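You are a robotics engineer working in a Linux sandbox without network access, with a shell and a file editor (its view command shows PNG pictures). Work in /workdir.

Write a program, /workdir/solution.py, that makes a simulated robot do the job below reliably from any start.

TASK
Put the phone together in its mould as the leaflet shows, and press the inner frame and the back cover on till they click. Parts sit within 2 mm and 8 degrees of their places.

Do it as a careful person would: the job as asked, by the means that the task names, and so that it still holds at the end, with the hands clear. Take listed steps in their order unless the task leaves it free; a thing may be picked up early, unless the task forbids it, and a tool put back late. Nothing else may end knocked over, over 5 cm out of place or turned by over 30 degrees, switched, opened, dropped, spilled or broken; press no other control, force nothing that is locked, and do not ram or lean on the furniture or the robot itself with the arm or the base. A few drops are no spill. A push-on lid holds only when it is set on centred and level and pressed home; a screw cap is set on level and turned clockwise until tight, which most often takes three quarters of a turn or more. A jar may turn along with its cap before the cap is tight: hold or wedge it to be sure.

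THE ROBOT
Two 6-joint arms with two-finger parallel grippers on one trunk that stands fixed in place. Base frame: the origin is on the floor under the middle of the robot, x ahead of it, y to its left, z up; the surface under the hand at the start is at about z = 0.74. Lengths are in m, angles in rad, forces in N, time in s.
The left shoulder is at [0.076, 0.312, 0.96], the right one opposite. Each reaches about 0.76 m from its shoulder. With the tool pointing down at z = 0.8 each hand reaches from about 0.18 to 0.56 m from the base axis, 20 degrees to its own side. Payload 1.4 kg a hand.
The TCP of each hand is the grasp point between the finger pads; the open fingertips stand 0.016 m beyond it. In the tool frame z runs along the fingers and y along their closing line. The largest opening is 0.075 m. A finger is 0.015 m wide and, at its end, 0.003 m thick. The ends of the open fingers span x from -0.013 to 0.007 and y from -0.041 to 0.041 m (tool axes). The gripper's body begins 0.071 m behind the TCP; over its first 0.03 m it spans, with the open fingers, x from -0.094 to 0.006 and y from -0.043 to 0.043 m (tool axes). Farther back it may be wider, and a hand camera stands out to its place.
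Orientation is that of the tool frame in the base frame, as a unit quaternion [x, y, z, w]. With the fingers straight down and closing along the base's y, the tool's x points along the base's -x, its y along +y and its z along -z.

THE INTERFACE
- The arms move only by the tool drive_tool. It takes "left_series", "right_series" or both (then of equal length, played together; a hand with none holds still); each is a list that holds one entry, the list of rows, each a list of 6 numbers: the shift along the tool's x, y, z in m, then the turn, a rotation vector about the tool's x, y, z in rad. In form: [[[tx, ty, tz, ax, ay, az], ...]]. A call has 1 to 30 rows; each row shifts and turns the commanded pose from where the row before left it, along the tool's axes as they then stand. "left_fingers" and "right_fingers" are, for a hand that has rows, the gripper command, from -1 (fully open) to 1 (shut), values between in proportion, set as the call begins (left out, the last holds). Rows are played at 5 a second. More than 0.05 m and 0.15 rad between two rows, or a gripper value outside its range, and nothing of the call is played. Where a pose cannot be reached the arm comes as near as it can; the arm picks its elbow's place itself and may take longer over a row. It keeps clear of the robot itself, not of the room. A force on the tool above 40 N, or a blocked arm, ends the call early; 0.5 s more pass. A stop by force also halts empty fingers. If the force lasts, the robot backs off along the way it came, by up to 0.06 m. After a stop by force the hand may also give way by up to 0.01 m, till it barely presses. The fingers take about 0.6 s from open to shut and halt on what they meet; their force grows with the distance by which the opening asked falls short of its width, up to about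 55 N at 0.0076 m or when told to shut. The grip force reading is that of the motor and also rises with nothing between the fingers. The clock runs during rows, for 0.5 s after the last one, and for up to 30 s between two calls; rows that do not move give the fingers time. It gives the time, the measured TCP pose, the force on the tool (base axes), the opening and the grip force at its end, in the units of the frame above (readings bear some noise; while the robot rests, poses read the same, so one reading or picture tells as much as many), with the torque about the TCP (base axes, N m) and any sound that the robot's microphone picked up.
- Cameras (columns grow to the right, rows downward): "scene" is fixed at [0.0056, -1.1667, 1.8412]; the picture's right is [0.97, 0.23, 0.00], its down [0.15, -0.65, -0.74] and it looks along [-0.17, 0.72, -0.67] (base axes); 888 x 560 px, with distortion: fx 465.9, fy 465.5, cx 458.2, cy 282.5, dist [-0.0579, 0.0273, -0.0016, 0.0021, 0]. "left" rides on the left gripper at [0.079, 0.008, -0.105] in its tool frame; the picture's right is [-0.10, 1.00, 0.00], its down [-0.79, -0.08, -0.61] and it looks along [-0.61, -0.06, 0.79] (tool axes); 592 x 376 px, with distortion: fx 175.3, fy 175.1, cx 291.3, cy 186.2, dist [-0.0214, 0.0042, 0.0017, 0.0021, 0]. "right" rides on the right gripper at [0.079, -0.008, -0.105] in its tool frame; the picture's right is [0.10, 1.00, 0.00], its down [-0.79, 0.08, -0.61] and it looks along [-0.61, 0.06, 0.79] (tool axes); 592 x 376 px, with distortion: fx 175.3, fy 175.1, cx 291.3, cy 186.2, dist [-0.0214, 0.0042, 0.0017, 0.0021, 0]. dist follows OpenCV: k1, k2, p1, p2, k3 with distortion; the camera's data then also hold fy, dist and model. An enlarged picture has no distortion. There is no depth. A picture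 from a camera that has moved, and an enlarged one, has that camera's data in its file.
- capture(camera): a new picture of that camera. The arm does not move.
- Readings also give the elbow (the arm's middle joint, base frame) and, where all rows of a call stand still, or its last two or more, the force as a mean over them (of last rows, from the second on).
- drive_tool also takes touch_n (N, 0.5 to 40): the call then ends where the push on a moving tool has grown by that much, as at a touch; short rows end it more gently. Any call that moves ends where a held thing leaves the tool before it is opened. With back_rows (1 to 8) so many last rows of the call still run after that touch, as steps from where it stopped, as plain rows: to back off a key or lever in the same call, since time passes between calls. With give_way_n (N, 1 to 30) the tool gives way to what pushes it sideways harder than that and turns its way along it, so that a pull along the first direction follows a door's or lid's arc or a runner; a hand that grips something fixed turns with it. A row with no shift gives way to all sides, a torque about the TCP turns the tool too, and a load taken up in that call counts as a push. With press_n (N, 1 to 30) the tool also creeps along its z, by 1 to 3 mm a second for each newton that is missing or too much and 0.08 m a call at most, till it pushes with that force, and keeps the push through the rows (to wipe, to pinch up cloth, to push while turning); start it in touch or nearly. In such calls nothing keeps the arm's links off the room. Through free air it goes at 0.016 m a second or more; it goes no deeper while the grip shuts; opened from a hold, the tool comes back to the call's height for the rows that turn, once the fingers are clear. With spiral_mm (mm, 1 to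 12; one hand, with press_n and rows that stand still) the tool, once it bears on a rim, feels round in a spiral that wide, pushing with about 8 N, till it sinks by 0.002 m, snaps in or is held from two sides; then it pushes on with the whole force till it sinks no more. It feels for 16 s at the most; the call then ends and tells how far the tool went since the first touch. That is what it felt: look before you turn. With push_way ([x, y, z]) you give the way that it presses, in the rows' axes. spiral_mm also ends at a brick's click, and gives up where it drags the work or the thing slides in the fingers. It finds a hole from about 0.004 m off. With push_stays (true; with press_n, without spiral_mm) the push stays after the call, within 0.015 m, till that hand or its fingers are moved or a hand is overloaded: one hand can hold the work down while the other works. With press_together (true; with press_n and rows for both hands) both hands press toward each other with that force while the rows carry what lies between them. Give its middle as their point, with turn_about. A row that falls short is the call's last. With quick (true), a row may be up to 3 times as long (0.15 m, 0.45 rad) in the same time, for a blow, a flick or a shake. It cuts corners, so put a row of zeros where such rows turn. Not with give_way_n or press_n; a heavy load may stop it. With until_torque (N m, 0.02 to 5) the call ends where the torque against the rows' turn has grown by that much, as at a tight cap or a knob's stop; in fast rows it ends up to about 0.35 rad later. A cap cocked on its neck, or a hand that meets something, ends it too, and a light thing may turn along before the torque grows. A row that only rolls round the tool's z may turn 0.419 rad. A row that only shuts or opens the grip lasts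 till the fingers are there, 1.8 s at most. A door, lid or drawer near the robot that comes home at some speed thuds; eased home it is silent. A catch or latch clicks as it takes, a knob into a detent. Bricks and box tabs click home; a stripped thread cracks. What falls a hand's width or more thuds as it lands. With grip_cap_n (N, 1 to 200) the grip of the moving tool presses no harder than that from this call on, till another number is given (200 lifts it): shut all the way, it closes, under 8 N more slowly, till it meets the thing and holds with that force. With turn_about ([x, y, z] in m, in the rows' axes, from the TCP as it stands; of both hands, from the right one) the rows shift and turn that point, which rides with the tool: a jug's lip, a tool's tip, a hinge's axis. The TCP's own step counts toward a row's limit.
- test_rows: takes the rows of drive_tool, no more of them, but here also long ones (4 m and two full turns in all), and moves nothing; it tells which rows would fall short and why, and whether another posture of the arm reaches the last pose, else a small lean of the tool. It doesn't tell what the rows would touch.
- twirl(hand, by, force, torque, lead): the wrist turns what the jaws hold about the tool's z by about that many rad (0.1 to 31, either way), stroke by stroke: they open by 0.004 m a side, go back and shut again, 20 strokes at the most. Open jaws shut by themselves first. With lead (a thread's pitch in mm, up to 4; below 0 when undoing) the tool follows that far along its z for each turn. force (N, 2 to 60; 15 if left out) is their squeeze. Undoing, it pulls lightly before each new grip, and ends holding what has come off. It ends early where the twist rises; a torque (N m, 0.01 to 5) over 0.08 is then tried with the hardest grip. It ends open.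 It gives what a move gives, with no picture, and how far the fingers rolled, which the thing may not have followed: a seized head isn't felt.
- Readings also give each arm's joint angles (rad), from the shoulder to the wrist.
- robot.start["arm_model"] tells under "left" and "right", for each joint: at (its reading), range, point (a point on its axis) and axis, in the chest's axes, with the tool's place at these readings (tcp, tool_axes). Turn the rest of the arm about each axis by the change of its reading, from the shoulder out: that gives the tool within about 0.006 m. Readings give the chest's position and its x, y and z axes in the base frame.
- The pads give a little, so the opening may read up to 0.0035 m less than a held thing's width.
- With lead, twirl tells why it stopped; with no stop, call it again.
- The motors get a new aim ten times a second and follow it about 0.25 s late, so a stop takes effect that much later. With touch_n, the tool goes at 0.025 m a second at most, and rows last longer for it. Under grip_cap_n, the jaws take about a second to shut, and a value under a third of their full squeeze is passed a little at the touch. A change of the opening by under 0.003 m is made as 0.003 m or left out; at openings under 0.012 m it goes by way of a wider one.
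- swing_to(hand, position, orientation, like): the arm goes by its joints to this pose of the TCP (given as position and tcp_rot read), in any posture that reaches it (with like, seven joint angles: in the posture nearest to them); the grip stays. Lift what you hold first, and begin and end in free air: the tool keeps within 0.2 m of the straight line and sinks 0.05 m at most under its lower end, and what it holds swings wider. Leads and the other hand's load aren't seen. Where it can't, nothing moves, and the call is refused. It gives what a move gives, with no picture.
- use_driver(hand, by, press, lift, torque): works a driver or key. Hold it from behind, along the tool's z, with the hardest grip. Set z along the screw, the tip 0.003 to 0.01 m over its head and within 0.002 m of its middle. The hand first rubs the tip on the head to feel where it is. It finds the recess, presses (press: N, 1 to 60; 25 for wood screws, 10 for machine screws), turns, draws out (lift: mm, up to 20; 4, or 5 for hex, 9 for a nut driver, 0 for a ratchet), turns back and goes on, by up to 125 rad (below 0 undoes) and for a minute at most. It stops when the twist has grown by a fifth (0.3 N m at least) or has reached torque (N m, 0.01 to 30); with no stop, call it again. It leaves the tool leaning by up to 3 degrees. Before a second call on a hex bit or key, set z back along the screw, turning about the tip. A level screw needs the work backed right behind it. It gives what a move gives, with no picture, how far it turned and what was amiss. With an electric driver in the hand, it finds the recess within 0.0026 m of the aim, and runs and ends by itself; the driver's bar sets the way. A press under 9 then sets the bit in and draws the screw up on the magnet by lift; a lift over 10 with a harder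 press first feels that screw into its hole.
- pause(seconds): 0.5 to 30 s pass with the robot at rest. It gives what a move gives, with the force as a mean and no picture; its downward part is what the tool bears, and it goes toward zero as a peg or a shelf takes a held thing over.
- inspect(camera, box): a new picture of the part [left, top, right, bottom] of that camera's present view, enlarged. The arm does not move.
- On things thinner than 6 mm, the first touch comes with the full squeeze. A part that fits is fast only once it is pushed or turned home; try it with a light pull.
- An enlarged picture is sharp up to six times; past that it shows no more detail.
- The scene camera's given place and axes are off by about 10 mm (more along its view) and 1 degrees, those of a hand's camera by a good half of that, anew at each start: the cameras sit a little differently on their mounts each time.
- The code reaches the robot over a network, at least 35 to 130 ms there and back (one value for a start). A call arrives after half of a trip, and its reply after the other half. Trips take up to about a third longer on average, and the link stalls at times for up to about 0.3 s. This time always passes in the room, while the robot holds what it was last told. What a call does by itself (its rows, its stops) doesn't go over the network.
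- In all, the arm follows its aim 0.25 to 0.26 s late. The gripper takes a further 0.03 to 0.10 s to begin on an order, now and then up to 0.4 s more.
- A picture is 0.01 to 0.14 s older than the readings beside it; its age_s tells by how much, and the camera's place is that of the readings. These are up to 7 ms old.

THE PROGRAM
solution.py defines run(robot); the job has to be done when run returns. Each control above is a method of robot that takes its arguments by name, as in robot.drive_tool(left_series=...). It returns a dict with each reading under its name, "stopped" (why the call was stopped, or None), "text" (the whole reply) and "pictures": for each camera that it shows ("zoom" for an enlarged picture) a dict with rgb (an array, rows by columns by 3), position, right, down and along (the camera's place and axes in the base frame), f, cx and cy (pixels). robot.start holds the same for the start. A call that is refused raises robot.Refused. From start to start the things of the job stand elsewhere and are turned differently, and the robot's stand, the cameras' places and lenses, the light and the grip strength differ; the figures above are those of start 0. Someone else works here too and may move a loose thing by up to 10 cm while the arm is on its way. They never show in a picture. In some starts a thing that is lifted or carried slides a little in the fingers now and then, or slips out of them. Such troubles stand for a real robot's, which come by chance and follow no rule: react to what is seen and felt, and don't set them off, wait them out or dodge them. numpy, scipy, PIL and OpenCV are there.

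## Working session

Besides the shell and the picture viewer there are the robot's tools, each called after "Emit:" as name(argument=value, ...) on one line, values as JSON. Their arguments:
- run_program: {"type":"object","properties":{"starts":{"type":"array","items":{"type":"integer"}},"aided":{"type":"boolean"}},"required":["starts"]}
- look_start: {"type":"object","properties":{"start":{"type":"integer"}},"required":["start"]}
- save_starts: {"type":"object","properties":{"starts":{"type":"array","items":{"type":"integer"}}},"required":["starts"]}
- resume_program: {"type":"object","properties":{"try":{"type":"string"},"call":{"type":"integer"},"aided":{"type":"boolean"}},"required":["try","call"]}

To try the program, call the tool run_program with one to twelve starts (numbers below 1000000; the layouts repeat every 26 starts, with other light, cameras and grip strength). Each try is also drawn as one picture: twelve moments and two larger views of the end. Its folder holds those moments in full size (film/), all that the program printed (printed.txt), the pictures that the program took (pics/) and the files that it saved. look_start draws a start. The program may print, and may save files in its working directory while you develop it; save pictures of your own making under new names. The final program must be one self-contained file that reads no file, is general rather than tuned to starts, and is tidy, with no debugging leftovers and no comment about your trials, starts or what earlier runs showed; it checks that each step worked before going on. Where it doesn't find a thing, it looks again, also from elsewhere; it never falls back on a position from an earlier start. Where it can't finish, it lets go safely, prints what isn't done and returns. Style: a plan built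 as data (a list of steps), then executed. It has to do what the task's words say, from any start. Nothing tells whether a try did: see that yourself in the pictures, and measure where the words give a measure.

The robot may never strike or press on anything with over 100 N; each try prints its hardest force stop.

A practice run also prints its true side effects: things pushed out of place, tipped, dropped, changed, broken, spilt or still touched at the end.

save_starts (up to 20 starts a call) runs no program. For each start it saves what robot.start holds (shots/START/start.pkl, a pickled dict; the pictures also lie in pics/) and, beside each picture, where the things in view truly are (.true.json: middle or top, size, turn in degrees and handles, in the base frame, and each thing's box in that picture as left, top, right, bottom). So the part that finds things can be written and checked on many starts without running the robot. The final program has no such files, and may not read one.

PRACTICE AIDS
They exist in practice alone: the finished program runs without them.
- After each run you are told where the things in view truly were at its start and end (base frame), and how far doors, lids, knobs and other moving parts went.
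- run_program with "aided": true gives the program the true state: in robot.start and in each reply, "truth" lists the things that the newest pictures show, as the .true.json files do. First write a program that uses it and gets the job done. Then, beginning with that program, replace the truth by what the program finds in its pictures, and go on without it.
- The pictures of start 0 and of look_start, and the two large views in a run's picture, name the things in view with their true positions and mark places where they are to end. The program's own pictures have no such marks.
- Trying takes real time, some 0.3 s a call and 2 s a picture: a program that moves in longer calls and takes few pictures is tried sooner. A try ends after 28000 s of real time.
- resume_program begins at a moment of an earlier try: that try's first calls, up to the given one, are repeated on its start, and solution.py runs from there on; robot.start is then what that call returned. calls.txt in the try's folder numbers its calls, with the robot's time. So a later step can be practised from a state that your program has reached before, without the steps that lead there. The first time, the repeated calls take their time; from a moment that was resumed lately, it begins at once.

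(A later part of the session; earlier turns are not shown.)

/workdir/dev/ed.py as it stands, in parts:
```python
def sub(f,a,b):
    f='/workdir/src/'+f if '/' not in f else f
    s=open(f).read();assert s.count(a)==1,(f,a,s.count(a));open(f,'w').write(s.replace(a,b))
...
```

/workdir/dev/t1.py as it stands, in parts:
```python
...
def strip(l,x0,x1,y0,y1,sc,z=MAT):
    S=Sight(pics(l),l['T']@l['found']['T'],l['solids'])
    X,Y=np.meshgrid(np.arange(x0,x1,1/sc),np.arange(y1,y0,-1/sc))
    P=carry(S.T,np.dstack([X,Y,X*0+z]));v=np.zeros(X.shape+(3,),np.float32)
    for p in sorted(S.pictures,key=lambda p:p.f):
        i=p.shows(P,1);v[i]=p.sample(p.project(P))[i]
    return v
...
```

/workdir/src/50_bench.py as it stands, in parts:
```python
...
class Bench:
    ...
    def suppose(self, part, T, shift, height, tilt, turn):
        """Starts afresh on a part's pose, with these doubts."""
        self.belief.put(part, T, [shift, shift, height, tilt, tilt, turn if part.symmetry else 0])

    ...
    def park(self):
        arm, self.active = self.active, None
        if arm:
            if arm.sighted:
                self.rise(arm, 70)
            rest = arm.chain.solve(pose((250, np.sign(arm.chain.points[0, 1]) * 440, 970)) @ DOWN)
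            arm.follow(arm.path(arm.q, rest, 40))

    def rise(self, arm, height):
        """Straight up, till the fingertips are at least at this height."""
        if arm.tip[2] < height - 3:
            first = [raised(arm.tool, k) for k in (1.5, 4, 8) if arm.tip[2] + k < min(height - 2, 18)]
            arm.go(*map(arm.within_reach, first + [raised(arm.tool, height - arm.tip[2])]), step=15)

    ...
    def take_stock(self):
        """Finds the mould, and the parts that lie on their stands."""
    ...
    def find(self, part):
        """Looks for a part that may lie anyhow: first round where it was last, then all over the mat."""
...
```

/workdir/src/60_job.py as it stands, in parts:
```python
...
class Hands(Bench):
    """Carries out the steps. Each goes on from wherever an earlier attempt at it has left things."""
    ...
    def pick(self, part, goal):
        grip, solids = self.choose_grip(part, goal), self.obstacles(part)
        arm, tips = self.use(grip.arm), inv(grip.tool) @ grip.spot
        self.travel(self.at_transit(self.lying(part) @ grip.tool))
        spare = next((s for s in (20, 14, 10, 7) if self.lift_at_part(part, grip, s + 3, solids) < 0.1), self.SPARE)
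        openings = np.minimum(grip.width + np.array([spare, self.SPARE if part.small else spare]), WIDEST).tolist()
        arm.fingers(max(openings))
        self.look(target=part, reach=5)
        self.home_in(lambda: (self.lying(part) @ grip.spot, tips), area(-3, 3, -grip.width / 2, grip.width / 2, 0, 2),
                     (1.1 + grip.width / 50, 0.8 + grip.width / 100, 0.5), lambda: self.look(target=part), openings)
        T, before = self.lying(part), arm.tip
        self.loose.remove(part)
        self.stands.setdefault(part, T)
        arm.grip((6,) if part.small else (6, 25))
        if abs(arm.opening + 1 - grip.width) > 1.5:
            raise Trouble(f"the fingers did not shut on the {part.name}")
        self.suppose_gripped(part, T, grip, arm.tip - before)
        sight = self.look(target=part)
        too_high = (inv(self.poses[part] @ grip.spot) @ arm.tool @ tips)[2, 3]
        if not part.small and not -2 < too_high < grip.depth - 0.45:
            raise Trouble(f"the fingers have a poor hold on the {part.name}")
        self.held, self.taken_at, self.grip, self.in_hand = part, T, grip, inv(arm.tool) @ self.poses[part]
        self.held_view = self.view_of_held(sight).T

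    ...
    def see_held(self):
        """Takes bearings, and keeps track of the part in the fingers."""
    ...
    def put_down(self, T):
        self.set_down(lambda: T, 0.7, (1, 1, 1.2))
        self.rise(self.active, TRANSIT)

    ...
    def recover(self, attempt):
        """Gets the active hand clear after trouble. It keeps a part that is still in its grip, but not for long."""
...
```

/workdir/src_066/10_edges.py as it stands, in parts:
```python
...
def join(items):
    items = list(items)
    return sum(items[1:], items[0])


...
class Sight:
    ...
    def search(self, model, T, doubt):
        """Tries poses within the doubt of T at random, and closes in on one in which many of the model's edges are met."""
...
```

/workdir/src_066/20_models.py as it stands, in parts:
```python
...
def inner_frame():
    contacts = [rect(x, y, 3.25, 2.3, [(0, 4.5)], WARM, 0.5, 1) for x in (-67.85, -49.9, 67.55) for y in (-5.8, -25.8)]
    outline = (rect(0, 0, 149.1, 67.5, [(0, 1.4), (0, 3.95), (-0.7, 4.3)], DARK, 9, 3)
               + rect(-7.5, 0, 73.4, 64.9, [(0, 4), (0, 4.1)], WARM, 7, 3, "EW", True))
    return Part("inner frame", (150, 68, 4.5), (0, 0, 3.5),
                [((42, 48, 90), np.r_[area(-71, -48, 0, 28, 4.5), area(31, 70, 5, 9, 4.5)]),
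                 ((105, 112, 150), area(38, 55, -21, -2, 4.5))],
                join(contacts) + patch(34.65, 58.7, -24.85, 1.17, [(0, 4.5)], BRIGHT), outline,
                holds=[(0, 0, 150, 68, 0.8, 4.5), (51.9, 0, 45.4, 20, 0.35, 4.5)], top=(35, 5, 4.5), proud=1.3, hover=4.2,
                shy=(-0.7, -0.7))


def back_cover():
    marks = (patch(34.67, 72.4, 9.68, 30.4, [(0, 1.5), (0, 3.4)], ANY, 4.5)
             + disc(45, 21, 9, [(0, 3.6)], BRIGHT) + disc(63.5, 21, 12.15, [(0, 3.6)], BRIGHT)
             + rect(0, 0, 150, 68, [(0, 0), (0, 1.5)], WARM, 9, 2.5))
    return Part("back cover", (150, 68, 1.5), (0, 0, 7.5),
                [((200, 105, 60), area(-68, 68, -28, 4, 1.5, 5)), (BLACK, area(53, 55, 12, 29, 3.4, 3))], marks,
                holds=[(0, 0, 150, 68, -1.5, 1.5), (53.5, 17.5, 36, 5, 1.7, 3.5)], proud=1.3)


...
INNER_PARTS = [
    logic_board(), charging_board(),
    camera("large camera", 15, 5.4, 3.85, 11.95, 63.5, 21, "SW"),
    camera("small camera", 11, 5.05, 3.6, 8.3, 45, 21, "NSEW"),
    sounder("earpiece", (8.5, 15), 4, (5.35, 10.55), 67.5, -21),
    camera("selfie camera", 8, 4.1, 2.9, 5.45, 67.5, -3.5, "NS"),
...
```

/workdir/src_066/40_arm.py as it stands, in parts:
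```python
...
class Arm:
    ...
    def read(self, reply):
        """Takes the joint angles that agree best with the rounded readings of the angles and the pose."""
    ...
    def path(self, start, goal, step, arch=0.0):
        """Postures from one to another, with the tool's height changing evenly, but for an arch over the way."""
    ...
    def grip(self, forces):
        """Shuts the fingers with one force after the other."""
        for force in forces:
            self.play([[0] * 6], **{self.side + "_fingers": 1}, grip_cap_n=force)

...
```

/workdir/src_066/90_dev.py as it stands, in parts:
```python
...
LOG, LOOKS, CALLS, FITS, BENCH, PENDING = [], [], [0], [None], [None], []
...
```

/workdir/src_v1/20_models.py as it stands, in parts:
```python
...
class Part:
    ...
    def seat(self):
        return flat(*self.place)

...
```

```bash
cd /workdir && cat exp/squeeze.py; echo ------; cat exp/pop2.py; echo -----; cat exp/cont.py; grep -n "STATE" runs/069_start313/log.txt runs/069_start332/log.txt runs/069_start335/log.txt | cut -c1-100
```

```text
def EXPERIMENT(self):
    for name in ("small camera", "selfie camera"):
      part = all_parts()[name]
      grip = self.choose_grip(part)
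      arm, tips = self.use(grip.arm), inv(grip.tool) @ grip.spot
      self.travel(at_transit(self.lying(part) @ grip.tool))
      arm.take_aim()
      arm.fingers(grip.width + 10)
      self.look(target=part, reach=5)
      for rep, dz, mode in itertools.product(range(3), (0, 0.9), ("fast", "cap25", "cap6")):
        spot = grip.spot @ pose((0, 0, dz))
        self.home_in(lambda: (self.lying(part) @ spot, tips), area(-3, 3, -grip.width / 2, grip.width / 2, 0, 2),
                     (1.1 + grip.width / 50, 0.8 + grip.width / 100, 0.5), lambda: self.look(target=part))
        T = self.lying(part)
        tool = arm.tool
        def rel():
            return twist(inv(grip.spot) @ inv(T) @ tool @ inv(arm.tool) @ self.poses[part] @ grip.spot)
        at = twist(inv(T @ grip.spot) @ arm.tool @ tips)
        if mode == "fast":
            arm.play([[0] * 6], **{arm.side + "_fingers": 1 - 2 * (grip.width - 3.5) / WIDEST}, grip_cap_n=200)
        else:
            arm.play([[0] * 6], **{arm.side + "_fingers": 1}, grip_cap_n=int(mode[3:]))
        op = arm.opening
        self.suppose(part, T, 1.5, 0.05, 0.01, 0.04)
        self.look(target=part)
        k = len(LOOKS) - 1
        closed, moved = rel(), twist(inv(T @ grip.spot) @ arm.tool @ tips) - at
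        arm.fingers(grip.width + 10)
        self.suppose(part, T, 1, 0.0, 0.0, 0.04)
        self.look(target=part)
        note("RES", name, mode, "L", k, "low %.1f y %.1f yaw %.1f" % (at[2] + grip.spot[2, 3], at[1], at[5] / DEG), "opening", op, "arm moved", moved[:3].round(1), "closed", closed[:2].round(1), "opened", twist(inv(T @ grip.spot) @ self.poses[part] @ grip.spot)[:2].round(1), "at", self.poses[part][:2, 3].round(1))
      self.rise(arm, TRANSIT)
------
LAST = {}


def truth(robot, tag, camera="left"):
    out = []
    for t in robot.capture(camera=camera).get("truth", []):
        if "leaflet" not in t["name"]:
            key = (t["tilt"], str(t["foot_top_z"]))
            if LAST.get(t["name"], key) != key:
                out.append(f'{t["name"][-11:]} {t["centre"]} {t["yaw"]} tilt {t["tilt"]} {t["foot_top_z"]};')
            LAST[t["name"]] = key
    note("TRUTH", tag, "c", CALLS[0], *out)


for name in ("pick", "place", "nudge", "press", "take_off"):
    @around(Hands, name)
    def _(call, self, *a, name=name):
        try:
            call()
        finally:
            truth(self.robot, "after " + name, self.active.side if self.active else "scene")
for step in FILLING + CLOSING + REOPENING:
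    step.action = getattr(Hands, step.action.__name__)


def EXPERIMENT(hands):
    truth(hands.robot, "scene", "scene")
    left = execute(hands.robot, hands, REOPENING[1:] + CLOSING)
    trouble_with(hands.robot, hands.park)
    print("left", [s.text for s in left])
-----
LAST = {}


def truth(robot, tag, camera="left"):
    out = []
    for t in robot.capture(camera=camera).get("truth", []):
        if "leaflet" not in t["name"]:
            key = (t["tilt"], str(t["foot_top_z"]))
            if LAST.get(t["name"], key) != key:
                out.append(f'{t["name"][-11:]} {t["centre"]} {t["yaw"]} tilt {t["tilt"]} {t["foot_top_z"]};')
            LAST[t["name"]] = key
    note("TRUTH", tag, "c", CALLS[0], *out)


for name in ("pick", "place", "nudge", "press", "take_off"):
    @around(Hands, name)
    def _(call, self, *a, name=name):
        try:
            call()
        finally:
            truth(self.robot, "after " + name, self.active.side if self.active else "scene")
for step in FILLING + CLOSING + REOPENING:
    step.action = getattr(Hands, step.action.__name__)


def EXPERIMENT(hands):
    truth(hands.robot, "scene", "scene")
    plan = [s for s in FILLING if s.arguments[0] not in hands.fitted]
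    plan = plan + CLOSING if plan else CLOSING
    left = execute(hands.robot, hands, plan)
    trouble_with(hands.robot, hands.park)
    print("left", [s.text for s in left])
runs/069_start313/log.txt:20:STATE logic board 35
runs/069_start313/log.txt:44:STATE charging board 71
runs/069_start313/log.txt:68:STATE large camera 113
runs/069_start313/log.txt:94:STATE small camera 165
runs/069_start313/log.txt:118:STATE earpiece 204
runs/069_start313/log.txt:144:STATE selfie camera 252
runs/069_start313/log.txt:171:STATE motor 307
runs/069_start313/log.txt:195:STATE loudspeaker 354
runs/069_start313/log.txt:219:STATE battery 390
runs/069_start313/log.txt:245:STATE check 441
runs/069_start313/log.txt:252:STATE check 444
runs/069_start313/log.txt:258:STATE nudge 447
runs/069_start313/log.txt:272:STATE inner frame 475
runs/069_start313/log.txt:301:STATE press inner frame 525
runs/069_start313/log.txt:310:STATE back cover 541
runs/069_start313/log.txt:323:STATE back cover 583
runs/069_start313/log.txt:351:STATE press back cover 631
runs/069_start332/log.txt:20:STATE logic board 35
runs/069_start332/log.txt:46:STATE charging board 84
runs/069_start332/log.txt:74:STATE large camera 137
runs/069_start332/log.txt:99:STATE small camera 176
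runs/069_start332/log.txt:125:STATE earpiece 221
runs/069_start332/log.txt:150:STATE selfie camera 267
runs/069_start332/log.txt:185:STATE motor 331
runs/069_start332/log.txt:209:STATE loudspeaker 370
runs/069_start332/log.txt:235:STATE battery 413
runs/069_start332/log.txt:263:STATE check 458
runs/069_start332/log.txt:270:STATE check 461
runs/069_start332/log.txt:276:STATE nudge 464
runs/069_start332/log.txt:289:STATE inner frame 490
runs/069_start332/log.txt:314:STATE press inner frame 537
runs/069_start332/log.txt:322:STATE back cover 552
runs/069_start332/log.txt:360:STATE press back cover 623
runs/069_start335/log.txt:19:STATE logic board 28
runs/069_start335/log.txt:28:STATE logic board 46
runs/069_start335/log.txt:44:STATE logic board 107
runs/069_start335/log.txt:60:STATE logic board 167
runs/069_start335/log.txt:76:STATE logic board 227
runs/069_start335/log.txt:94:STATE logic board 290
runs/069_start335/log.txt:112:STATE logic board 353
runs/069_start335/log.txt:128:STATE logic board 413
runs/069_start335/log.txt:144:STATE logic board 473
```

```bash
cd /workdir && python3 - <<'E'
import sys; sys.path.insert(0,'dev')
from ed import *
sub('60_job.py','arm.grip((6,) if part.small else (6, 25))','arm.grip((6, 25) if max(part.size) > 50 else (6,))')
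sub('20_models.py','proud=1.3, hover=4.2,\n','proud=1.3, hover=9.3,\n')
sub('20_models.py','(53.5, 17.5, 36, 5, 1.7, 3.5)], proud=1.3)','(53.5, 17.5, 36, 5, 1.7, 3.5)], proud=1.3, hover=5.3)')
E
cat > exp/boards.py <<'E'
def plain_run(robot):
    h = Hands(robot)
    for arm in h.arms:
        h.active = arm
        h.park()
    h.take_stock()
    boards = INNER_PARTS[:2]
    base = {p: p.holds[0] for p in boards}
    for part in boards:
        for dz in (0, -0.4, 0, 0.4, -0.4, 0.7):
            x, y, l, w, low, top = base[part]
            part.holds = [(x, y, l, w, low + dz, top)]
            try:
                if part not in h.loose and not h.held:
                    h.find(part)
                n = len(LOG)
                h.pick(part, h.seat(part))
                h.rise(h.active, 30)
                h.see_held()
                h.put_down(h.stands[part])
                h.suppose(part, h.stands[part], 1.5, 0, 0, 0.05)
                h.loose.add(part)
                print(part.name[:5], dz, *[l.strip()[:75] for l in LOG[n:] if any(k in l for k in ("CLOSED", "IN HAND", "SLID"))])
            except Trouble as t:
                print(part.name[:5], dz, "trouble", t, *[l.strip()[:90] for l in LOG[n:] if "CLOSED" in l])
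                h.recover(2)
                if "not found" in str(t):
                    break
    h.park()
E
python3 dev/build.py exp/boards.py
```

```text
99288
```

Emit:
run_program(starts=[335,327,318,279], aided=true)

```text
start 335: the program ran to its end; ended at 566 s after 443 calls; force stops 0; side effects: none; picture: runs/079_start335/film.png
truly, at the start (base frame, m): green logic board middle [0.497, 0.193, 0.752], turned -42.0 degrees; yellow charging board middle [0.292, 0.398, 0.752], turned -49.0 degrees; large rear camera middle [0.532, 0.243, 0.753], turned -39.0 degrees; loudspeaker middle [0.25, 0.441, 0.752], turned -39.0 degrees; vibration motor middle [0.334, 0.441, 0.752], turned -47.0 degrees; slim battery middle [0.506, 0.414, 0.752], turned -42.0 degrees; dark blue inner frame middle [0.4, 0.517, 0.752], turned -45.0 degrees; orange back cover middle [0.609, 0.308, 0.752], turned -45.0 degrees; stripped phone chassis middle [0.43, 0.338, 0.755], turned -45.0 degrees; aluminium phone mould middle [0.43, 0.338, 0.753], turned -45.0 degrees; blue parts mat middle [0.444, 0.352, 0.745], turned -45.0 degrees
truly, at the end (base frame, m): green logic board middle [0.496, 0.194, 0.752], turned -42.0 degrees; yellow charging board middle [0.292, 0.397, 0.752], turned -48.0 degrees; large rear camera middle [0.532, 0.243, 0.753], turned -39.0 degrees; loudspeaker middle [0.25, 0.441, 0.752], turned -39.0 degrees; vibration motor middle [0.334, 0.441, 0.752], turned -47.0 degrees; slim battery middle [0.506, 0.414, 0.752], turned -42.0 degrees; dark blue inner frame middle [0.4, 0.517, 0.752], turned -45.0 degrees; orange back cover middle [0.609, 0.308, 0.752], turned -45.0 degrees; stripped phone chassis middle [0.43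, 0.338, 0.755], turned -45.0 degrees; aluminium phone mould middle [0.43, 0.338, 0.753], turned -45.0 degrees; blue parts mat middle [0.444, 0.352, 0.745], turned -45.0 degrees
logic 0 trouble the fingers have a poor hold on the logic board CLOSED at [0.49 -0.79 0.50 -0.27 -0.01 -0.03] opening 29.40 of 30 kick [1.8 1.2 0.9]
logic -0.4 CLOSED at [1.21 0.21 0.41 -0.08 0.11 0.18] opening 29.60 of 30 kick [ 0.1 - IN HAND [1.42 -0.09 0.11 0.18 -0.36 -0.01]
logic 0 CLOSED at [-0.06 0.22 -0.19 -0.13 0.23 0.15] opening 29.60 of 30 kick [0.8  IN HAND [-0.22 -0.16 -0.65 -1.78 0.29 0.12]
logic 0.4 CLOSED at [0.34 0.30 0.44 0.18 -0.00 0.19] opening 29.20 of 30 kick [ 0.6 - IN HAND [0.75 -0.04 -0.76 1.97 -0.24 -0.18]
logic -0.4 CLOSED at [-0.42 -0.50 0.34 -0.08 0.05 -0.02] opening 29.60 of 30 kick [ 0. IN HAND [-0.76 0.02 -0.10 2.53 -0.31 -0.27]
logic 0.7 CLOSED at [-0.15 0.62 0.60 0.02 0.02 0.13] opening 29.60 of 30 kick [0.7 0. IN HAND [-0.40 -0.11 0.08 -2.32 -0.02 0.14]
charg 0 CLOSED at [-0.07 0.18 0.10 0.09 0.09 0.12] opening 23.60 of 24 kick [-0.    IN HAND [-0.11 -0.51 -0.27 -2.60 0.79 1.12]
charg -0.4 CLOSED at [-0.96 -0.02 -0.33 0.12 0.33 -0.05] opening 23.40 of 24 kick [0.3 IN HAND [-0.98 -0.43 -0.50 -2.11 1.00 0.77]
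charg 0 CLOSED at [-0.61 -0.23 -0.40 0.08 0.26 -0.36] opening 23.60 of 24 kick [ 0. IN HAND [-0.54 0.56 -0.31 -1.13 1.05 -2.00]
charg 0.4 CLOSED at [-0.51 0.61 -0.45 0.11 0.15 -0.24] opening 23.60 of 24 kick [-0.4 IN HAND [-0.84 -0.59 -1.78 -5.10 0.52 0.80]
charg -0.4 CLOSED at [-0.67 -0.27 0.00 0.02 0.09 -0.09] opening 23.60 of 24 kick [-0.1 IN HAND [-0.75 -0.12 -0.12 1.73 0.94 -0.01]
charg 0.7 CLOSED at [-1.21 0.28 0.11 0.21 0.26 0.12] opening 23.40 of 24 kick [0.1 0. IN HAND [-1.31 -0.45 -0.31 -3.67 0.97 1.00]

start 327: the program ran to its end; ended at 551 s after 431 calls; force stops 0; side effects: none; picture: runs/079_start327/film.png
truly, at the start (base frame, m): green logic board middle [0.438, -0.115, 0.752], turned -87.0 degrees; yellow charging board middle [0.438, 0.175, 0.752], turned -94.0 degrees; large rear camera middle [0.498, -0.105, 0.753], turned -84.0 degrees; earpiece middle [0.413, -0.17, 0.752], turned -94.0 degrees; loudspeaker middle [0.438, 0.235, 0.752], turned -84.0 degrees; slim battery middle [0.601, 0.035, 0.752], turned -87.0 degrees; dark blue inner frame middle [0.598, 0.183, 0.752], turned -90.0 degrees; orange back cover middle [0.598, -0.113, 0.752], turned -90.0 degrees; stripped phone chassis middle [0.493, 0.035, 0.755], turned -90.0 degrees; aluminium phone mould middle [0.493, 0.035, 0.753], turned -90.0 degrees; blue parts mat middle [0.513, 0.035, 0.745], turned -90.0 degrees
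truly, at the end (base frame, m): green logic board middle [0.439, -0.115, 0.752], turned -87.0 degrees; yellow charging board middle [0.438, 0.175, 0.752], turned -95.0 degrees; large rear camera middle [0.498, -0.105, 0.753], turned -84.0 degrees; earpiece middle [0.413, -0.17, 0.752], turned -94.0 degrees; loudspeaker middle [0.438, 0.235, 0.752], turned -84.0 degrees; slim battery middle [0.601, 0.035, 0.752], turned -87.0 degrees; dark blue inner frame middle [0.598, 0.183, 0.752], turned -90.0 degrees; orange back cover middle [0.598, -0.113, 0.752], turned -90.0 degrees
logic 0 CLOSED at [1.10 0.37 0.22 -0.12 -0.08 0.07] opening 29.50 of 30 kick [-0.2  IN HAND [0.92 -0.22 -0.57 -3.59 0.42 0.32]
logic -0.4 trouble the fingers have a poor hold on the logic board CLOSED at [-0.50 -0.10 -0.44 0.05 0.32 -0.05] opening 29.50 of 30 kick [-0.2 -0.8 -1.2]
logic 0 CLOSED at [-0.93 -0.32 -0.06 -0.15 0.17 -0.07] opening 29.50 of 30 kick [-0 IN HAND [-0.52 -0.04 -0.18 1.28 0.39 -0.10]
logic 0.4 CLOSED at [0.66 0.13 -0.05 -0.22 -0.08 -0.10] opening 29.50 of 30 kick [ 0. IN HAND [0.67 -0.06 -0.32 0.27 0.27 -0.12]
logic -0.4 CLOSED at [0.30 -0.38 -0.12 0.03 0.15 -0.01] opening 29.50 of 30 kick [-1.  IN HAND [0.13 -0.00 -0.48 1.54 0.41 -0.05]
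logic 0.7 CLOSED at [-1.73 -0.57 -0.54 -0.17 0.19 -0.09] opening 29.50 of 30 kick [-0 IN HAND [-1.25 -0.07 -0.69 0.16 0.57 0.11]
charg 0 CLOSED at [-1.22 -0.10 -0.39 0.10 0.10 0.11] opening 23.60 of 24 kick [0.4  IN HAND [-1.09 0.34 -0.52 -2.10 1.38 -0.86]
charg -0.4 CLOSED at [0.37 -0.34 -0.45 -0.02 -0.11 -0.14] opening 23.60 of 24 kick [ 0 IN HAND [0.30 0.69 -0.95 2.02 1.07 -2.13]
charg 0 CLOSED at [0.51 0.68 -0.20 0.03 -0.31 0.04] opening 23.20 of 24 kick [-0.4  IN HAND [0.52 0.30 -0.15 -4.12 1.18 -1.10]
charg 0.4 CLOSED at [-0.63 0.50 0.29 0.06 0.25 0.15] opening 23.60 of 24 kick [1.3 0. IN HAND [-0.12 0.18 0.05 -3.91 1.75 -0.04]
charg -0.4 CLOSED at [-0.34 -1.43 -0.49 0.25 -0.04 -0.10] opening 23.60 of 24 kick [ 0 IN HAND [-0.42 -0.45 -1.24 -2.09 1.26 -0.36]
charg 0.7 CLOSED at [-0.53 -0.05 -0.34 0.08 -0.08 -0.30] opening 23.60 of 24 kick [0. IN HAND [-0.29 0.61 -0.29 1.08 1.21 -2.25]

start 318: the program ran to its end; ended at 629 s after 444 calls; force stops 0; side effects: none; picture: runs/079_start318/film.png
truly, at the start (base frame, m): green logic board middle [0.438, -0.065, 0.752], turned -87.0 degrees; yellow charging board middle [0.438, 0.225, 0.752], turned -94.0 degrees; large rear camera middle [0.498, -0.055, 0.753], turned -84.0 degrees; small rear camera middle [0.498, -0.115, 0.753], turned -92.0 degrees; earpiece middle [0.413, -0.12, 0.752], turned -94.0 degrees; loudspeaker middle [0.438, 0.285, 0.752], turned -84.0 degrees; slim battery middle [0.601, 0.085, 0.752], turned -87.0 degrees; dark blue inner frame middle [0.598, 0.233, 0.752], turned -90.0 degrees; orange back cover middle [0.598, -0.063, 0.752], turned -90.0 degrees; stripped phone chassis middle [0.493, 0.085, 0.755], turned -90.0 degrees; aluminium phone mould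 middle [0.493, 0.085, 0.753], turned -90.0 degrees; blue parts mat middle [0.513, 0.085, 0.745], turned -90.0 degrees
truly, at the end (base frame, m): green logic board middle [0.439, -0.064, 0.752], turned -87.0 degrees; yellow charging board middle [0.432, 0.215, 0.752], turned -99.0 degrees; large rear camera middle [0.498, -0.055, 0.753], turned -84.0 degrees; small rear camera middle [0.498, -0.115, 0.753], turned -92.0 degrees; earpiece middle [0.413, -0.12, 0.752], turned -94.0 degrees; loudspeaker middle [0.438, 0.285, 0.752], turned -84.0 degrees; slim battery middle [0.601, 0.085, 0.752], turned -87.0 degrees; dark blue inner frame middle [0.598, 0.233, 0.752], turned -90.0 degrees; orange back cover middle [0.598, -0.063, 0.752], turned -90.0 degrees
logic 0 CLOSED at [0.78 -0.56 -0.27 -0.05 0.02 0.14] opening 29.60 of 30 kick [-0.2 IN HAND [0.51 -0.03 -1.10 0.97 0.45 0.16]
logic -0.4 trouble the left arm was stopped: stopped in row 5 (left hand): the held thing left the tool; the commanded pose is now the measured one CLOSED at [-1.28 0.20 -0.21 -0.05 0.16 -0.12] opening 29.40 of 30 kick [0.8 1.  1.3]
logic 0 CLOSED at [-0.40 -0.38 0.19 0.10 0.01 -0.01] opening 29.50 of 30 kick [ 0.  IN HAND [-0.29 -0.07 -0.04 0.51 0.15 -0.49]
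logic 0.4 CLOSED at [0.66 -0.05 0.14 -0.13 -0.18 0.19] opening 29.60 of 30 kick [ 0.3 IN HAND [0.78 -0.09 -0.07 0.91 0.18 0.10]
logic -0.4 CLOSED at [-0.17 -0.47 0.14 0.14 -0.08 -0.10] opening 29.60 of 30 kick [-0. IN HAND [-1.01 -0.25 -1.70 -2.40 0.50 -0.11]
logic 0.7 CLOSED at [-0.98 0.41 -0.28 0.18 0.17 -0.10] opening 29.40 of 30 kick [ 0.2 IN HAND [-1.11 -0.13 -1.29 -2.07 0.58 0.25]
charg 0 CLOSED at [-1.10 0.42 -0.17 0.16 0.15 -0.16] opening 23.30 of 24 kick [-0.2 IN HAND [-1.24 -0.58 -0.57 -6.18 1.86 0.62]
charg -0.4 CLOSED at [-0.99 -0.97 -0.12 -0.04 0.11 -0.04] opening 23.50 of 24 kick [0. IN HAND [-1.18 0.92 -0.69 3.30 1.23 -2.57] SLID [-0.05 0.43 -1.17 -3.21 0.16 0.17]
charg 0 CLOSED at [1.54 -0.76 -0.37 0.03 0.02 -0.02] opening 23.50 of 24 kick [0.5  IN HAND [1.69 -0.25 -0.24 -0.24 0.98 1.07]
charg 0.4 CLOSED at [0.11 -0.08 0.05 -0.12 -0.14 -0.06] opening 23.60 of 24 kick [0.3 IN HAND [0.32 0.54 0.39 -1.75 1.03 -1.56]
charg -0.4 CLOSED at [-0.51 0.13 0.07 0.02 0.05 -0.19] opening 23.50 of 24 kick [ 0.4  IN HAND [-0.13 0.45 0.33 -2.39 2.15 -0.95]
charg 0.7 trouble the left arm was stopped: stopped in row 1 (left hand): the held thing left the tool; the commanded pose is now the measured one

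start 279: the program ran to its end; ended at 584 s after 438 calls; force stops 0; side effects: none; picture: runs/079_start279/film.png
truly, at the start (base frame, m): green logic board middle [0.438, -0.015, 0.752], turned -87.0 degrees; yellow charging board middle [0.438, 0.275, 0.752], turned -94.0 degrees; large rear camera middle [0.498, -0.005, 0.753], turned -84.0 degrees; small rear camera middle [0.498, -0.065, 0.753], turned -92.0 degrees; earpiece middle [0.413, -0.07, 0.752], turned -94.0 degrees; loudspeaker middle [0.438, 0.335, 0.752], turned -84.0 degrees; slim battery middle [0.601, 0.135, 0.752], turned -87.0 degrees; dark blue inner frame middle [0.598, 0.283, 0.752], turned -90.0 degrees; orange back cover middle [0.598, -0.013, 0.752], turned -90.0 degrees; stripped phone chassis middle [0.493, 0.135, 0.755], turned -90.0 degrees; aluminium phone mould middle [0.493, 0.135, 0.753], turned -90.0 degrees; blue parts mat middle [0.513, 0.135, 0.745], turned -90.0 degrees
truly, at the end (base frame, m): green logic board middle [0.437, -0.011, 0.752], turned -87.0 degrees; yellow charging board middle [0.437, 0.275, 0.752], turned -94.0 degrees; large rear camera middle [0.498, -0.005, 0.753], turned -84.0 degrees; small rear camera middle [0.498, -0.065, 0.753], turned -92.0 degrees; earpiece middle [0.413, -0.07, 0.752], turned -94.0 degrees; loudspeaker middle [0.438, 0.335, 0.752], turned -84.0 degrees; slim battery middle [0.601, 0.135, 0.752], turned -87.0 degrees; dark blue inner frame middle [0.598, 0.283, 0.752], turned -90.0 degrees; orange back cover middle [0.598, -0.013, 0.752], turned -90.0 degrees; stripped phone chassis middle [0.493, 0.135, 0.755], turned -90.0 degrees; aluminium phone mould middle [0.493, 0.135, 0.753], turned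 -90.0 degrees
logic 0 trouble the left arm was stopped: stopped in row 4 (left hand): the held thing left the tool; the commanded pose is now the measured one CLOSED at [-0.18 0.59 0.04 -0.06 0.00 0.18] opening 29.40 of 30 kick [0.1 0.6 0.7]
logic -0.4 trouble the fingers have a poor hold on the logic board CLOSED at [-0.03 -0.29 0.35 0.11 -0.10 0.08] opening 29.40 of 30 kick [-0.7 -1.1 -2.6]
logic 0 CLOSED at [-0.06 -0.54 -0.22 -0.01 -0.02 -0.03] opening 29.40 of 30 kick [- IN HAND [-0.24 0.00 -0.55 2.05 0.36 -0.21]
logic 0.4 CLOSED at [-0.57 1.11 -0.23 0.08 0.03 0.15] opening 29.10 of 30 kick [-0.2  IN HAND [-1.13 -0.20 -0.85 -5.52 0.94 0.56]
logic -0.4 CLOSED at [-0.16 -0.73 -0.08 -0.35 0.08 -0.11] opening 29.40 of 30 kick [-0 IN HAND [-0.28 0.07 -0.71 3.66 0.23 -0.00]
logic 0.7 trouble the fingers did not shut on the logic board CLOSED at [-1.07 0.58 0.04 0.19 0.14 -0.03] opening 15.30 of 30 kick [ 1.4 -0.1  1. ]
charg 0 CLOSED at [-0.66 0.59 -0.46 -0.02 0.07 -0.05] opening 27.60 of 28 kick [ 0. IN HAND [-0.42 -0.10 -0.91 -1.49 0.68 -0.19]
charg -0.4 CLOSED at [-1.56 0.18 0.44 0.12 0.25 -0.22] opening 27.30 of 28 kick [0.5 0 IN HAND [-1.58 0.01 -0.17 -3.52 1.41 -0.03]
charg 0 CLOSED at [0.47 0.73 -0.14 0.12 0.20 -0.02] opening 27.30 of 28 kick [ 0.4  IN HAND [0.42 0.14 -0.77 -4.79 0.57 -0.20]
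charg 0.4 trouble the left arm was stopped: stopped in row 4 (left hand): the held thing left the tool; the commanded pose is now the measured one CLOSED at [-0.45 0.13 0.56 0.03 -0.01 -0.00] opening 27.30 of 28 kick [0.8 0.6 0.2]
charg -0.4 CLOSED at [0.44 -1.09 -0.06 -0.36 0.33 -0.07] opening 27.60 of 28 kick [ 0. IN HAND [0.58 -0.08 -0.75 -0.46 1.24 -0.02]
charg 0.7 CLOSED at [-1.30 0.96 0.18 0.07 -0.07 0.17] opening 27.60 of 28 kick [ 0.5  IN HAND [-0.65 -0.02 -1.10 2.11 0.84 0.26]
```

```bash
cd /workdir && for s in 318 279 327 335; do echo == $s; grep -B5 "TROUBLE" runs/079_start$s/log.txt | grep -v "AIM\|HOPS" | cut -c1-200; done
```

```text
== 318
  CLOSED at [-1.28 0.20 -0.21 -0.05 0.16 -0.12] opening 29.40 of 30 kick [0.8 1.  1.3]
  L14l t136 c86 tip [151.1 -71.7   0. ] d [ 0.1 -0.1  0.4] all 0.90/391 mat 1.00/154 mou 0.85/211 +rul 1.00/47 log 1.00/180 [151.15 -73.82 -2.58 0.42 -1.51 3.23] 
     held 1.00/116 29.40 [0.11 0.01 -0.28 0.02 0.11 0.01] to seat [105.99 -42.64 -4.58 0.42 -1.51 3.29]
  IN HAND [-0.71 -0.09 0.84 1.35 0.43 -0.52]
TROUBLE the left arm was stopped: stopped in row 5 (left hand): the held thing left the tool; the commanded pose is now the measured one c 88
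--
  L92l t613 c435 tip [-140.7  -87.1    0.6] d [ 0.1 -0.2 -0.1] all 0.88/399 mat 1.00/190 mou 0.81/141 +rul 1.00/65 cha 0.81/118 [-139.71 -74.24 -3.20 0.00 0.00 -5.23] 
  L93l t616 c438 tip [-139.7  -84.3   -1.2] d [ 0.8 -0.2  0.1] all 0.85/386 mat 1.00/189 mou 0.74/139 +rul 1.00/64 cha 0.80/117 [-139.75 -74.30 -3.20 0.00 0.00 -5.21] 
TROUBLE the left arm was stopped: stopped in row 1 (left hand): the held thing left the tool; the commanded pose is now the measured one c 440
== 279
  CLOSED at [-0.18 0.59 0.04 -0.06 0.00 0.18] opening 29.40 of 30 kick [0.1 0.6 0.7]
  L6l t71 c44 tip [149.8 -72.9  -1.1] d [ 0.5 -0.1  0.3] all 0.93/395 mat 1.00/142 mou 0.89/195 ++rul 1.00/48 log 0.99/175 [149.79 -74.96 -3.12 0.18 -0.29 3.20] 
     held 0.99/115 29.40 [0.05 0.01 -0.14 0.01 0.13 0.01] to seat [104.77 -44.18 -5.12 0.18 -0.29 3.20]
  IN HAND [0.37 -0.09 0.96 0.08 0.14 0.02]
TROUBLE the left arm was stopped: stopped in row 4 (left hand): the held thing left the tool; the commanded pose is now the measured one c 46
--
  L12l t115 c77 tip [149.7 -74.4  -2.4] d [ 0.7 -0.5  0.1] all 0.92/405 mat 1.00/125 mou 0.87/169 ++rul 1.00/48 log 1.00/200 [148.08 -75.13 -3.20 0.00 0.00 2.98] 
  L13l t127 c83 tip [148.3 -73.5  -2.1] d [ 0.4 -0.2  0.1] all 0.94/416 mat 1.00/128 mou 0.88/172 ++rul 1.00/48 log 1.00/200 [148.11 -75.14 -3.20 0.00 0.00 2.98] 
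  CLOSED at [-0.03 -0.29 0.35 0.11 -0.10 0.08] opening 29.40 of 30 kick [-0.7 -1.1 -2.6]
  L14l t129 c86 tip [148.  -74.8  -4.7] d [ 0.3 -0.1  0.1] all 0.92/390 mat 1.00/142 mou 0.88/191 ++rul 1.00/48 log 1.00/173 [147.86 -75.11 -2.70 0.32 1.88 3.04] 
TROUBLE the fingers have a poor hold on the logic board c 86
--
  L44l t283 c212 tip [149.2 -75.4  -0.9] d [-0.2 -0.2 -0.5] all 0.94/417 mat 1.00/128 mou 0.88/175 ++rul 1.00/48 log 0.98/197 [150.62 -74.92 -3.20 0.00 0.00 2.55] 
  L45l t292 c217 tip [150.  -74.3  -1.4] d [ 0.5 -0.4 -0.1] all 0.92/408 mat 1.00/126 mou 0.87/171 ++rul 1.00/48 log 1.00/200 [150.58 -74.91 -3.20 0.00 0.00 2.55] 
  CLOSED at [-1.07 0.58 0.04 0.19 0.14 -0.03] opening 15.30 of 30 kick [ 1.4 -0.1  1. ]
TROUBLE the fingers did not shut on the logic board c 218
--
  CLOSED at [-0.45 0.13 0.56 0.03 -0.01 -0.00] opening 27.30 of 28 kick [0.8 0.6 0.2]
  L74l t466 c347 tip [-130.7  -74.5   -1.8] d [-0.7 -0.1 -0.2] all 0.91/283 mat 0.86/70 mou 0.91/141 ++rul 0.67/29 cha 1.00/134 [-140.95 -73.86 -3.23 -0.08 -0.71 -3.16] 
     held 1.00/54 27.30 [-0.03 -0.00 -0.27 -0.01 -0.57 0.01] to seat [-81.98 -70.50 -5.23 -0.08 -0.71 -3.10]
  IN HAND [-0.18 -0.03 0.46 0.22 0.67 -0.14]
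TROUBLE the left arm was stopped: stopped in row 4 (left hand): the held thing left the tool; the commanded pose is now the measured one c 349
== 327
  L12r t110 c75 tip [149.8 -74.4   0.8] d [-0.2 -0.4 -0.2] all 0.91/436 mat 1.00/169 mou 0.86/167 ++rul 1.00/55 log 1.00/200 [149.67 -75.88 -3.20 0.00 0.00 3.46] 
  L13r t114 c78 tip [149.6 -74.3  -2.6] d [ 0.1 -0.1 -0.1] all 0.91/436 mat 1.00/168 mou 0.86/164 ++rul 1.00/55 log 1.00/200 [149.63 -75.91 -3.20 0.00 0.00 3.46] 
  CLOSED at [-0.50 -0.10 -0.44 0.05 0.32 -0.05] opening 29.50 of 30 kick [-0.2 -0.8 -1.2]
  L14r t117 c81 tip [149.8 -75.   -3.7] d [0.4 0.2 0.1] all 0.91/423 mat 1.00/187 mou 0.87/187 ++rul 1.00/55 log 1.00/173 [149.86 -75.56 -2.38 0.47 -2.61 3.41] 
TROUBLE the fingers have a poor hold on the logic board c 81
== 335
  L5l t71 c42 tip [149.1 -75.1  -4.2] d [-0.3 -0.7 -0.4] all 0.91/439 mat 1.00/131 mou 0.89/177 +++rul 1.00/53 log 0.92/183 [149.82 -74.79 -3.20 0.00 0.00 3.08] 
  L6l t75 c45 tip [150.6 -74.3  -3.1] d [0.4 0.5 0.2] all 0.93/455 mat 1.00/130 mou 0.88/175 +++rul 1.00/52 log 0.92/183 [149.81 -74.85 -3.20 0.00 0.00 3.09] 
  CLOSED at [0.49 -0.79 0.50 -0.27 -0.01 -0.03] opening 29.40 of 30 kick [1.8 1.2 0.9]
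  L7l t78 c48 tip [151.9 -73.3  -2.1] d [-0.5 -0.2  0.1] all 0.94/434 mat 1.00/145 mou 0.89/195 +++rul 1.00/52 log 0.86/149 [151.87 -74.69 -3.05 0.21 0.71 3.05] 
TROUBLE the fingers have a poor hold on the logic board c 48
```

```bash
cd /workdir && for r in runs/06[569]*; do python3 - $r <<'E'
import sys,re
r=sys.argv[1]
L=open(r+'/log.txt').read().split('\n')
out=[]
for i,l in enumerate(L):
    if l.startswith('PICK back cover') or l.startswith('PICK inner') or l.startswith('PICK battery'):
        m=re.search(r'PICK (.*) (left|right) spot \[(.*?)\] roll/pitch \[(.*?)\] elbows \((.*?)\)',l)
        sp=[float(x) for x in m[3].split()]
        ih=None
        for k in L[i+1:]:
            if k.startswith('PICK'):break
            if 'IN HAND' in k: ih=float(k.split('[')[1].split()[2]);break
            if 'poor hold' in k: ih='poor';break
        out.append(f"{m[1][-5:]} ({sp[0]:.0f},{sp[2]:.1f},y{sp[5]:.0f}) p{m[4].split()[-1]} {ih}")
print(r[5:], int(r.split('start')[1])%26, ' | '.join(out))
E
done
```

```text
065_start216 8 ttery (0,0.5,y0) p-21. -0.35 | frame (0,0.8,y0) p-6. -0.4 | cover (0,-1.5,y180) p-3. 0.08
065_start220 12 ttery (0,0.5,y0) p-3. -0.08 | frame (0,0.8,y0) p-0. -0.42 | cover (-45,-1.5,y0) p-18. -0.94 | cover (0,-1.2,y0) p-0. -0.31
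065_start222 14 ttery (0,0.5,y90) p-36. -0.29 | frame (52,0.3,y90) p-33. 0.54 | cover (54,1.7,y90) p-24. 0.19
065_start224 16 ttery (0,0.5,y90) p-36. poor | ttery (0,0.5,y90) p-36. -0.13 | frame (52,0.3,y90) p-30. 0.53 | cover (54,1.7,y90) p-24. 0.11
065_start225 17 ttery (0,0.5,y90) p-30. 2.17 | frame (-15,0.8,y0) p-15. poor | frame (0,0.8,y0) p-15. 0.9 | cover (45,-1.5,y0) p-0. -0.17
065_start226 18 ttery (0,0.5,y90) p-24. 0.38 | frame (0,0.8,y180) p-0. poor | frame (0,0.8,y180) p-0. -0.1 | cover (54,1.7,y90) p-36. 0.42
065_start227 19 ttery (0,0.5,y90) p-27. 0.35 | frame (52,0.3,y90) p-21. 0.75
065_start228 20 ttery (-0,0.5,y90) p-33. 0.3 | frame (-45,0.8,y180) p-0. poor | frame (-45,0.8,y180) p-0. 0.48 | cover (54,1.7,y90) p-27. 0.12
065_start231 23 ttery (0,0.5,y0) p-0. -0.17 | frame (0,0.8,y0) p-0. 0.2 | cover (-15,-1.5,y0) p-18. -0.73
065_start232 24 ttery (0,0.5,y90) p-21. 1.61 | frame (-45,0.8,y0) p-18. 0.6 | cover (0,-1.5,y0) p-0. -0.89
066_start261 1 ttery (0,0.5,y90) p-30. -0.74 | frame (0,0.8,y180) p-0. -0.16 | cover (0,-1.5,y180) p-15. -0.25
066_start262 2 ttery (0,0.5,y180) p-0. -0.97 | frame (0,0.8,y180) p-0. 0.41 | cover (45,-1.5,y180) p-27. None | cover (45,-1.5,y180) p-27. -1.08
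066_start265 5 ttery (0,0.5,y180) p-21. poor | ttery (0,0.5,y180) p-18. poor | ttery (0,0.5,y180) p-18. 0.91 | frame (0,0.8,y0) p-6. -0.66 | cover (0,-1.5,y180) p-3. 0.58
066_start267 7 ttery (0,0.5,y180) p-0. -1.61 | frame (0,0.8,y180) p-0. -0.29 | cover (-45,-1.5,y0) p-33. -0.3
066_start270 10 ttery (0,0.5,y90) p-27. -0.16 | frame (0,0.8,y0) p-12. 0.25 | cover (30,-1.5,y180) p-15. -0.15
066_start271 11 ttery (0,0.5,y90) p-24. 0.02 | frame (0,0.8,y0) p-6. -0.84 | cover (30,-1.5,y180) p-15. 0.01
066_start273 13 ttery (0,0.5,y90) p-27. 0.13 | frame (0,0.8,y0) p-9. 0.76 | cover (0,-1.5,y180) p-15. -0.49
066_start278 18 ttery (0,0.5,y90) p-24. 0.59 | frame (0,0.8,y180) p-0. -0.25 | cover (54,1.7,y90) p-36. -0.24
066_start279 19 ttery (0,0.5,y90) p-27. -0.26 | frame (52,0.3,y90) p-21. -0.01 | cover (54,1.7,y90) p-36. -0.11
066_start281 21 ttery (0,0.5,y90) p-24. -0.27 | frame (0,0.8,y180) p-0. 2.37 | frame (0,0.8,y180) p-0. 0.43 | frame (0,0.8,y180) p-0. -0.66 | cover (54,1.7,y90) p-24. 0.37
066_start282 22 ttery (0,0.5,y90) p-27. -0.2 | frame (0,0.8,y0) p-15. -0.31 | cover (0,-1.5,y180) p-9. 0.68
066_start285 25 ttery (0,0.5,y90) p-21. -0.46 | frame (-45,0.8,y0) p-15. None | frame (-45,0.8,y0) p-18. -0.71 | cover (0,-1.5,y180) p-3. -0.28
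069_start313 1 ttery (0,0.5,y90) p-30. 0.53 | frame (0,0.8,y180) p-0. -0.92 | cover (0,-1.5,y180) p-15. poor | cover (15,-1.5,y180) p-15. -0.48
069_start315 3 ttery (0,0.5,y0) p-0. -0.2 | frame (0,0.8,y0) p-0. -0.39 | cover (-45,-1.5,y0) p-12. 0.48
069_start318 6 ttery (0,0.5,y90) p-33. 1.84 | frame (52,0.3,y90) p-24. 1.01 | cover (54,1.7,y90) p-30. 0.32
069_start321 9 ttery (0,0.5,y90) p-36. 1.07 | frame (52,0.3,y90) p-33. 0.49 | cover (54,1.7,y90) p-21. -0.06
069_start324 12 ttery (0,0.5,y0) p-3. -0.25 | frame (0,0.8,y0) p-0. -0.33 | cover (-45,-1.5,y0) p-18. -0.8
069_start326 14 ttery (0,0.5,y90) p-36. 0.01 | frame (52,0.3,y90) p-33. 1.3 | cover (54,1.7,y90) p-24. 0.51
069_start327 15 ttery (-0,0.5,y90) p-33. -0.32 | frame (-45,0.8,y180) p-0. 0.14 | cover (54,1.7,y90) p-27. -0.1
069_start328 16 ttery (0,0.5,y90) p-36. 0.03 | frame (52,0.3,y90) p-30. 0.59 | cover (54,1.7,y90) p-24. 0.6
069_start330 18 ttery (0,0.5,y90) p-24. -0.09 | frame (0,0.8,y180) p-0. 1.97 | cover (54,1.7,y90) p-36. None | cover (54,1.7,y90) p-36. 0.08
069_start331 19 ttery (0,0.5,y90) p-27. -0.14 | frame (52,0.3,y90) p-21. -0.69 | cover (54,1.7,y90) p-36. -0.08
069_start332 20 ttery (-0,0.5,y90) p-33. -0.57 | frame (-45,0.8,y180) p-0. -1.76 | cover (54,1.7,y90) p-27. 0.23
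069_start335 23 
```

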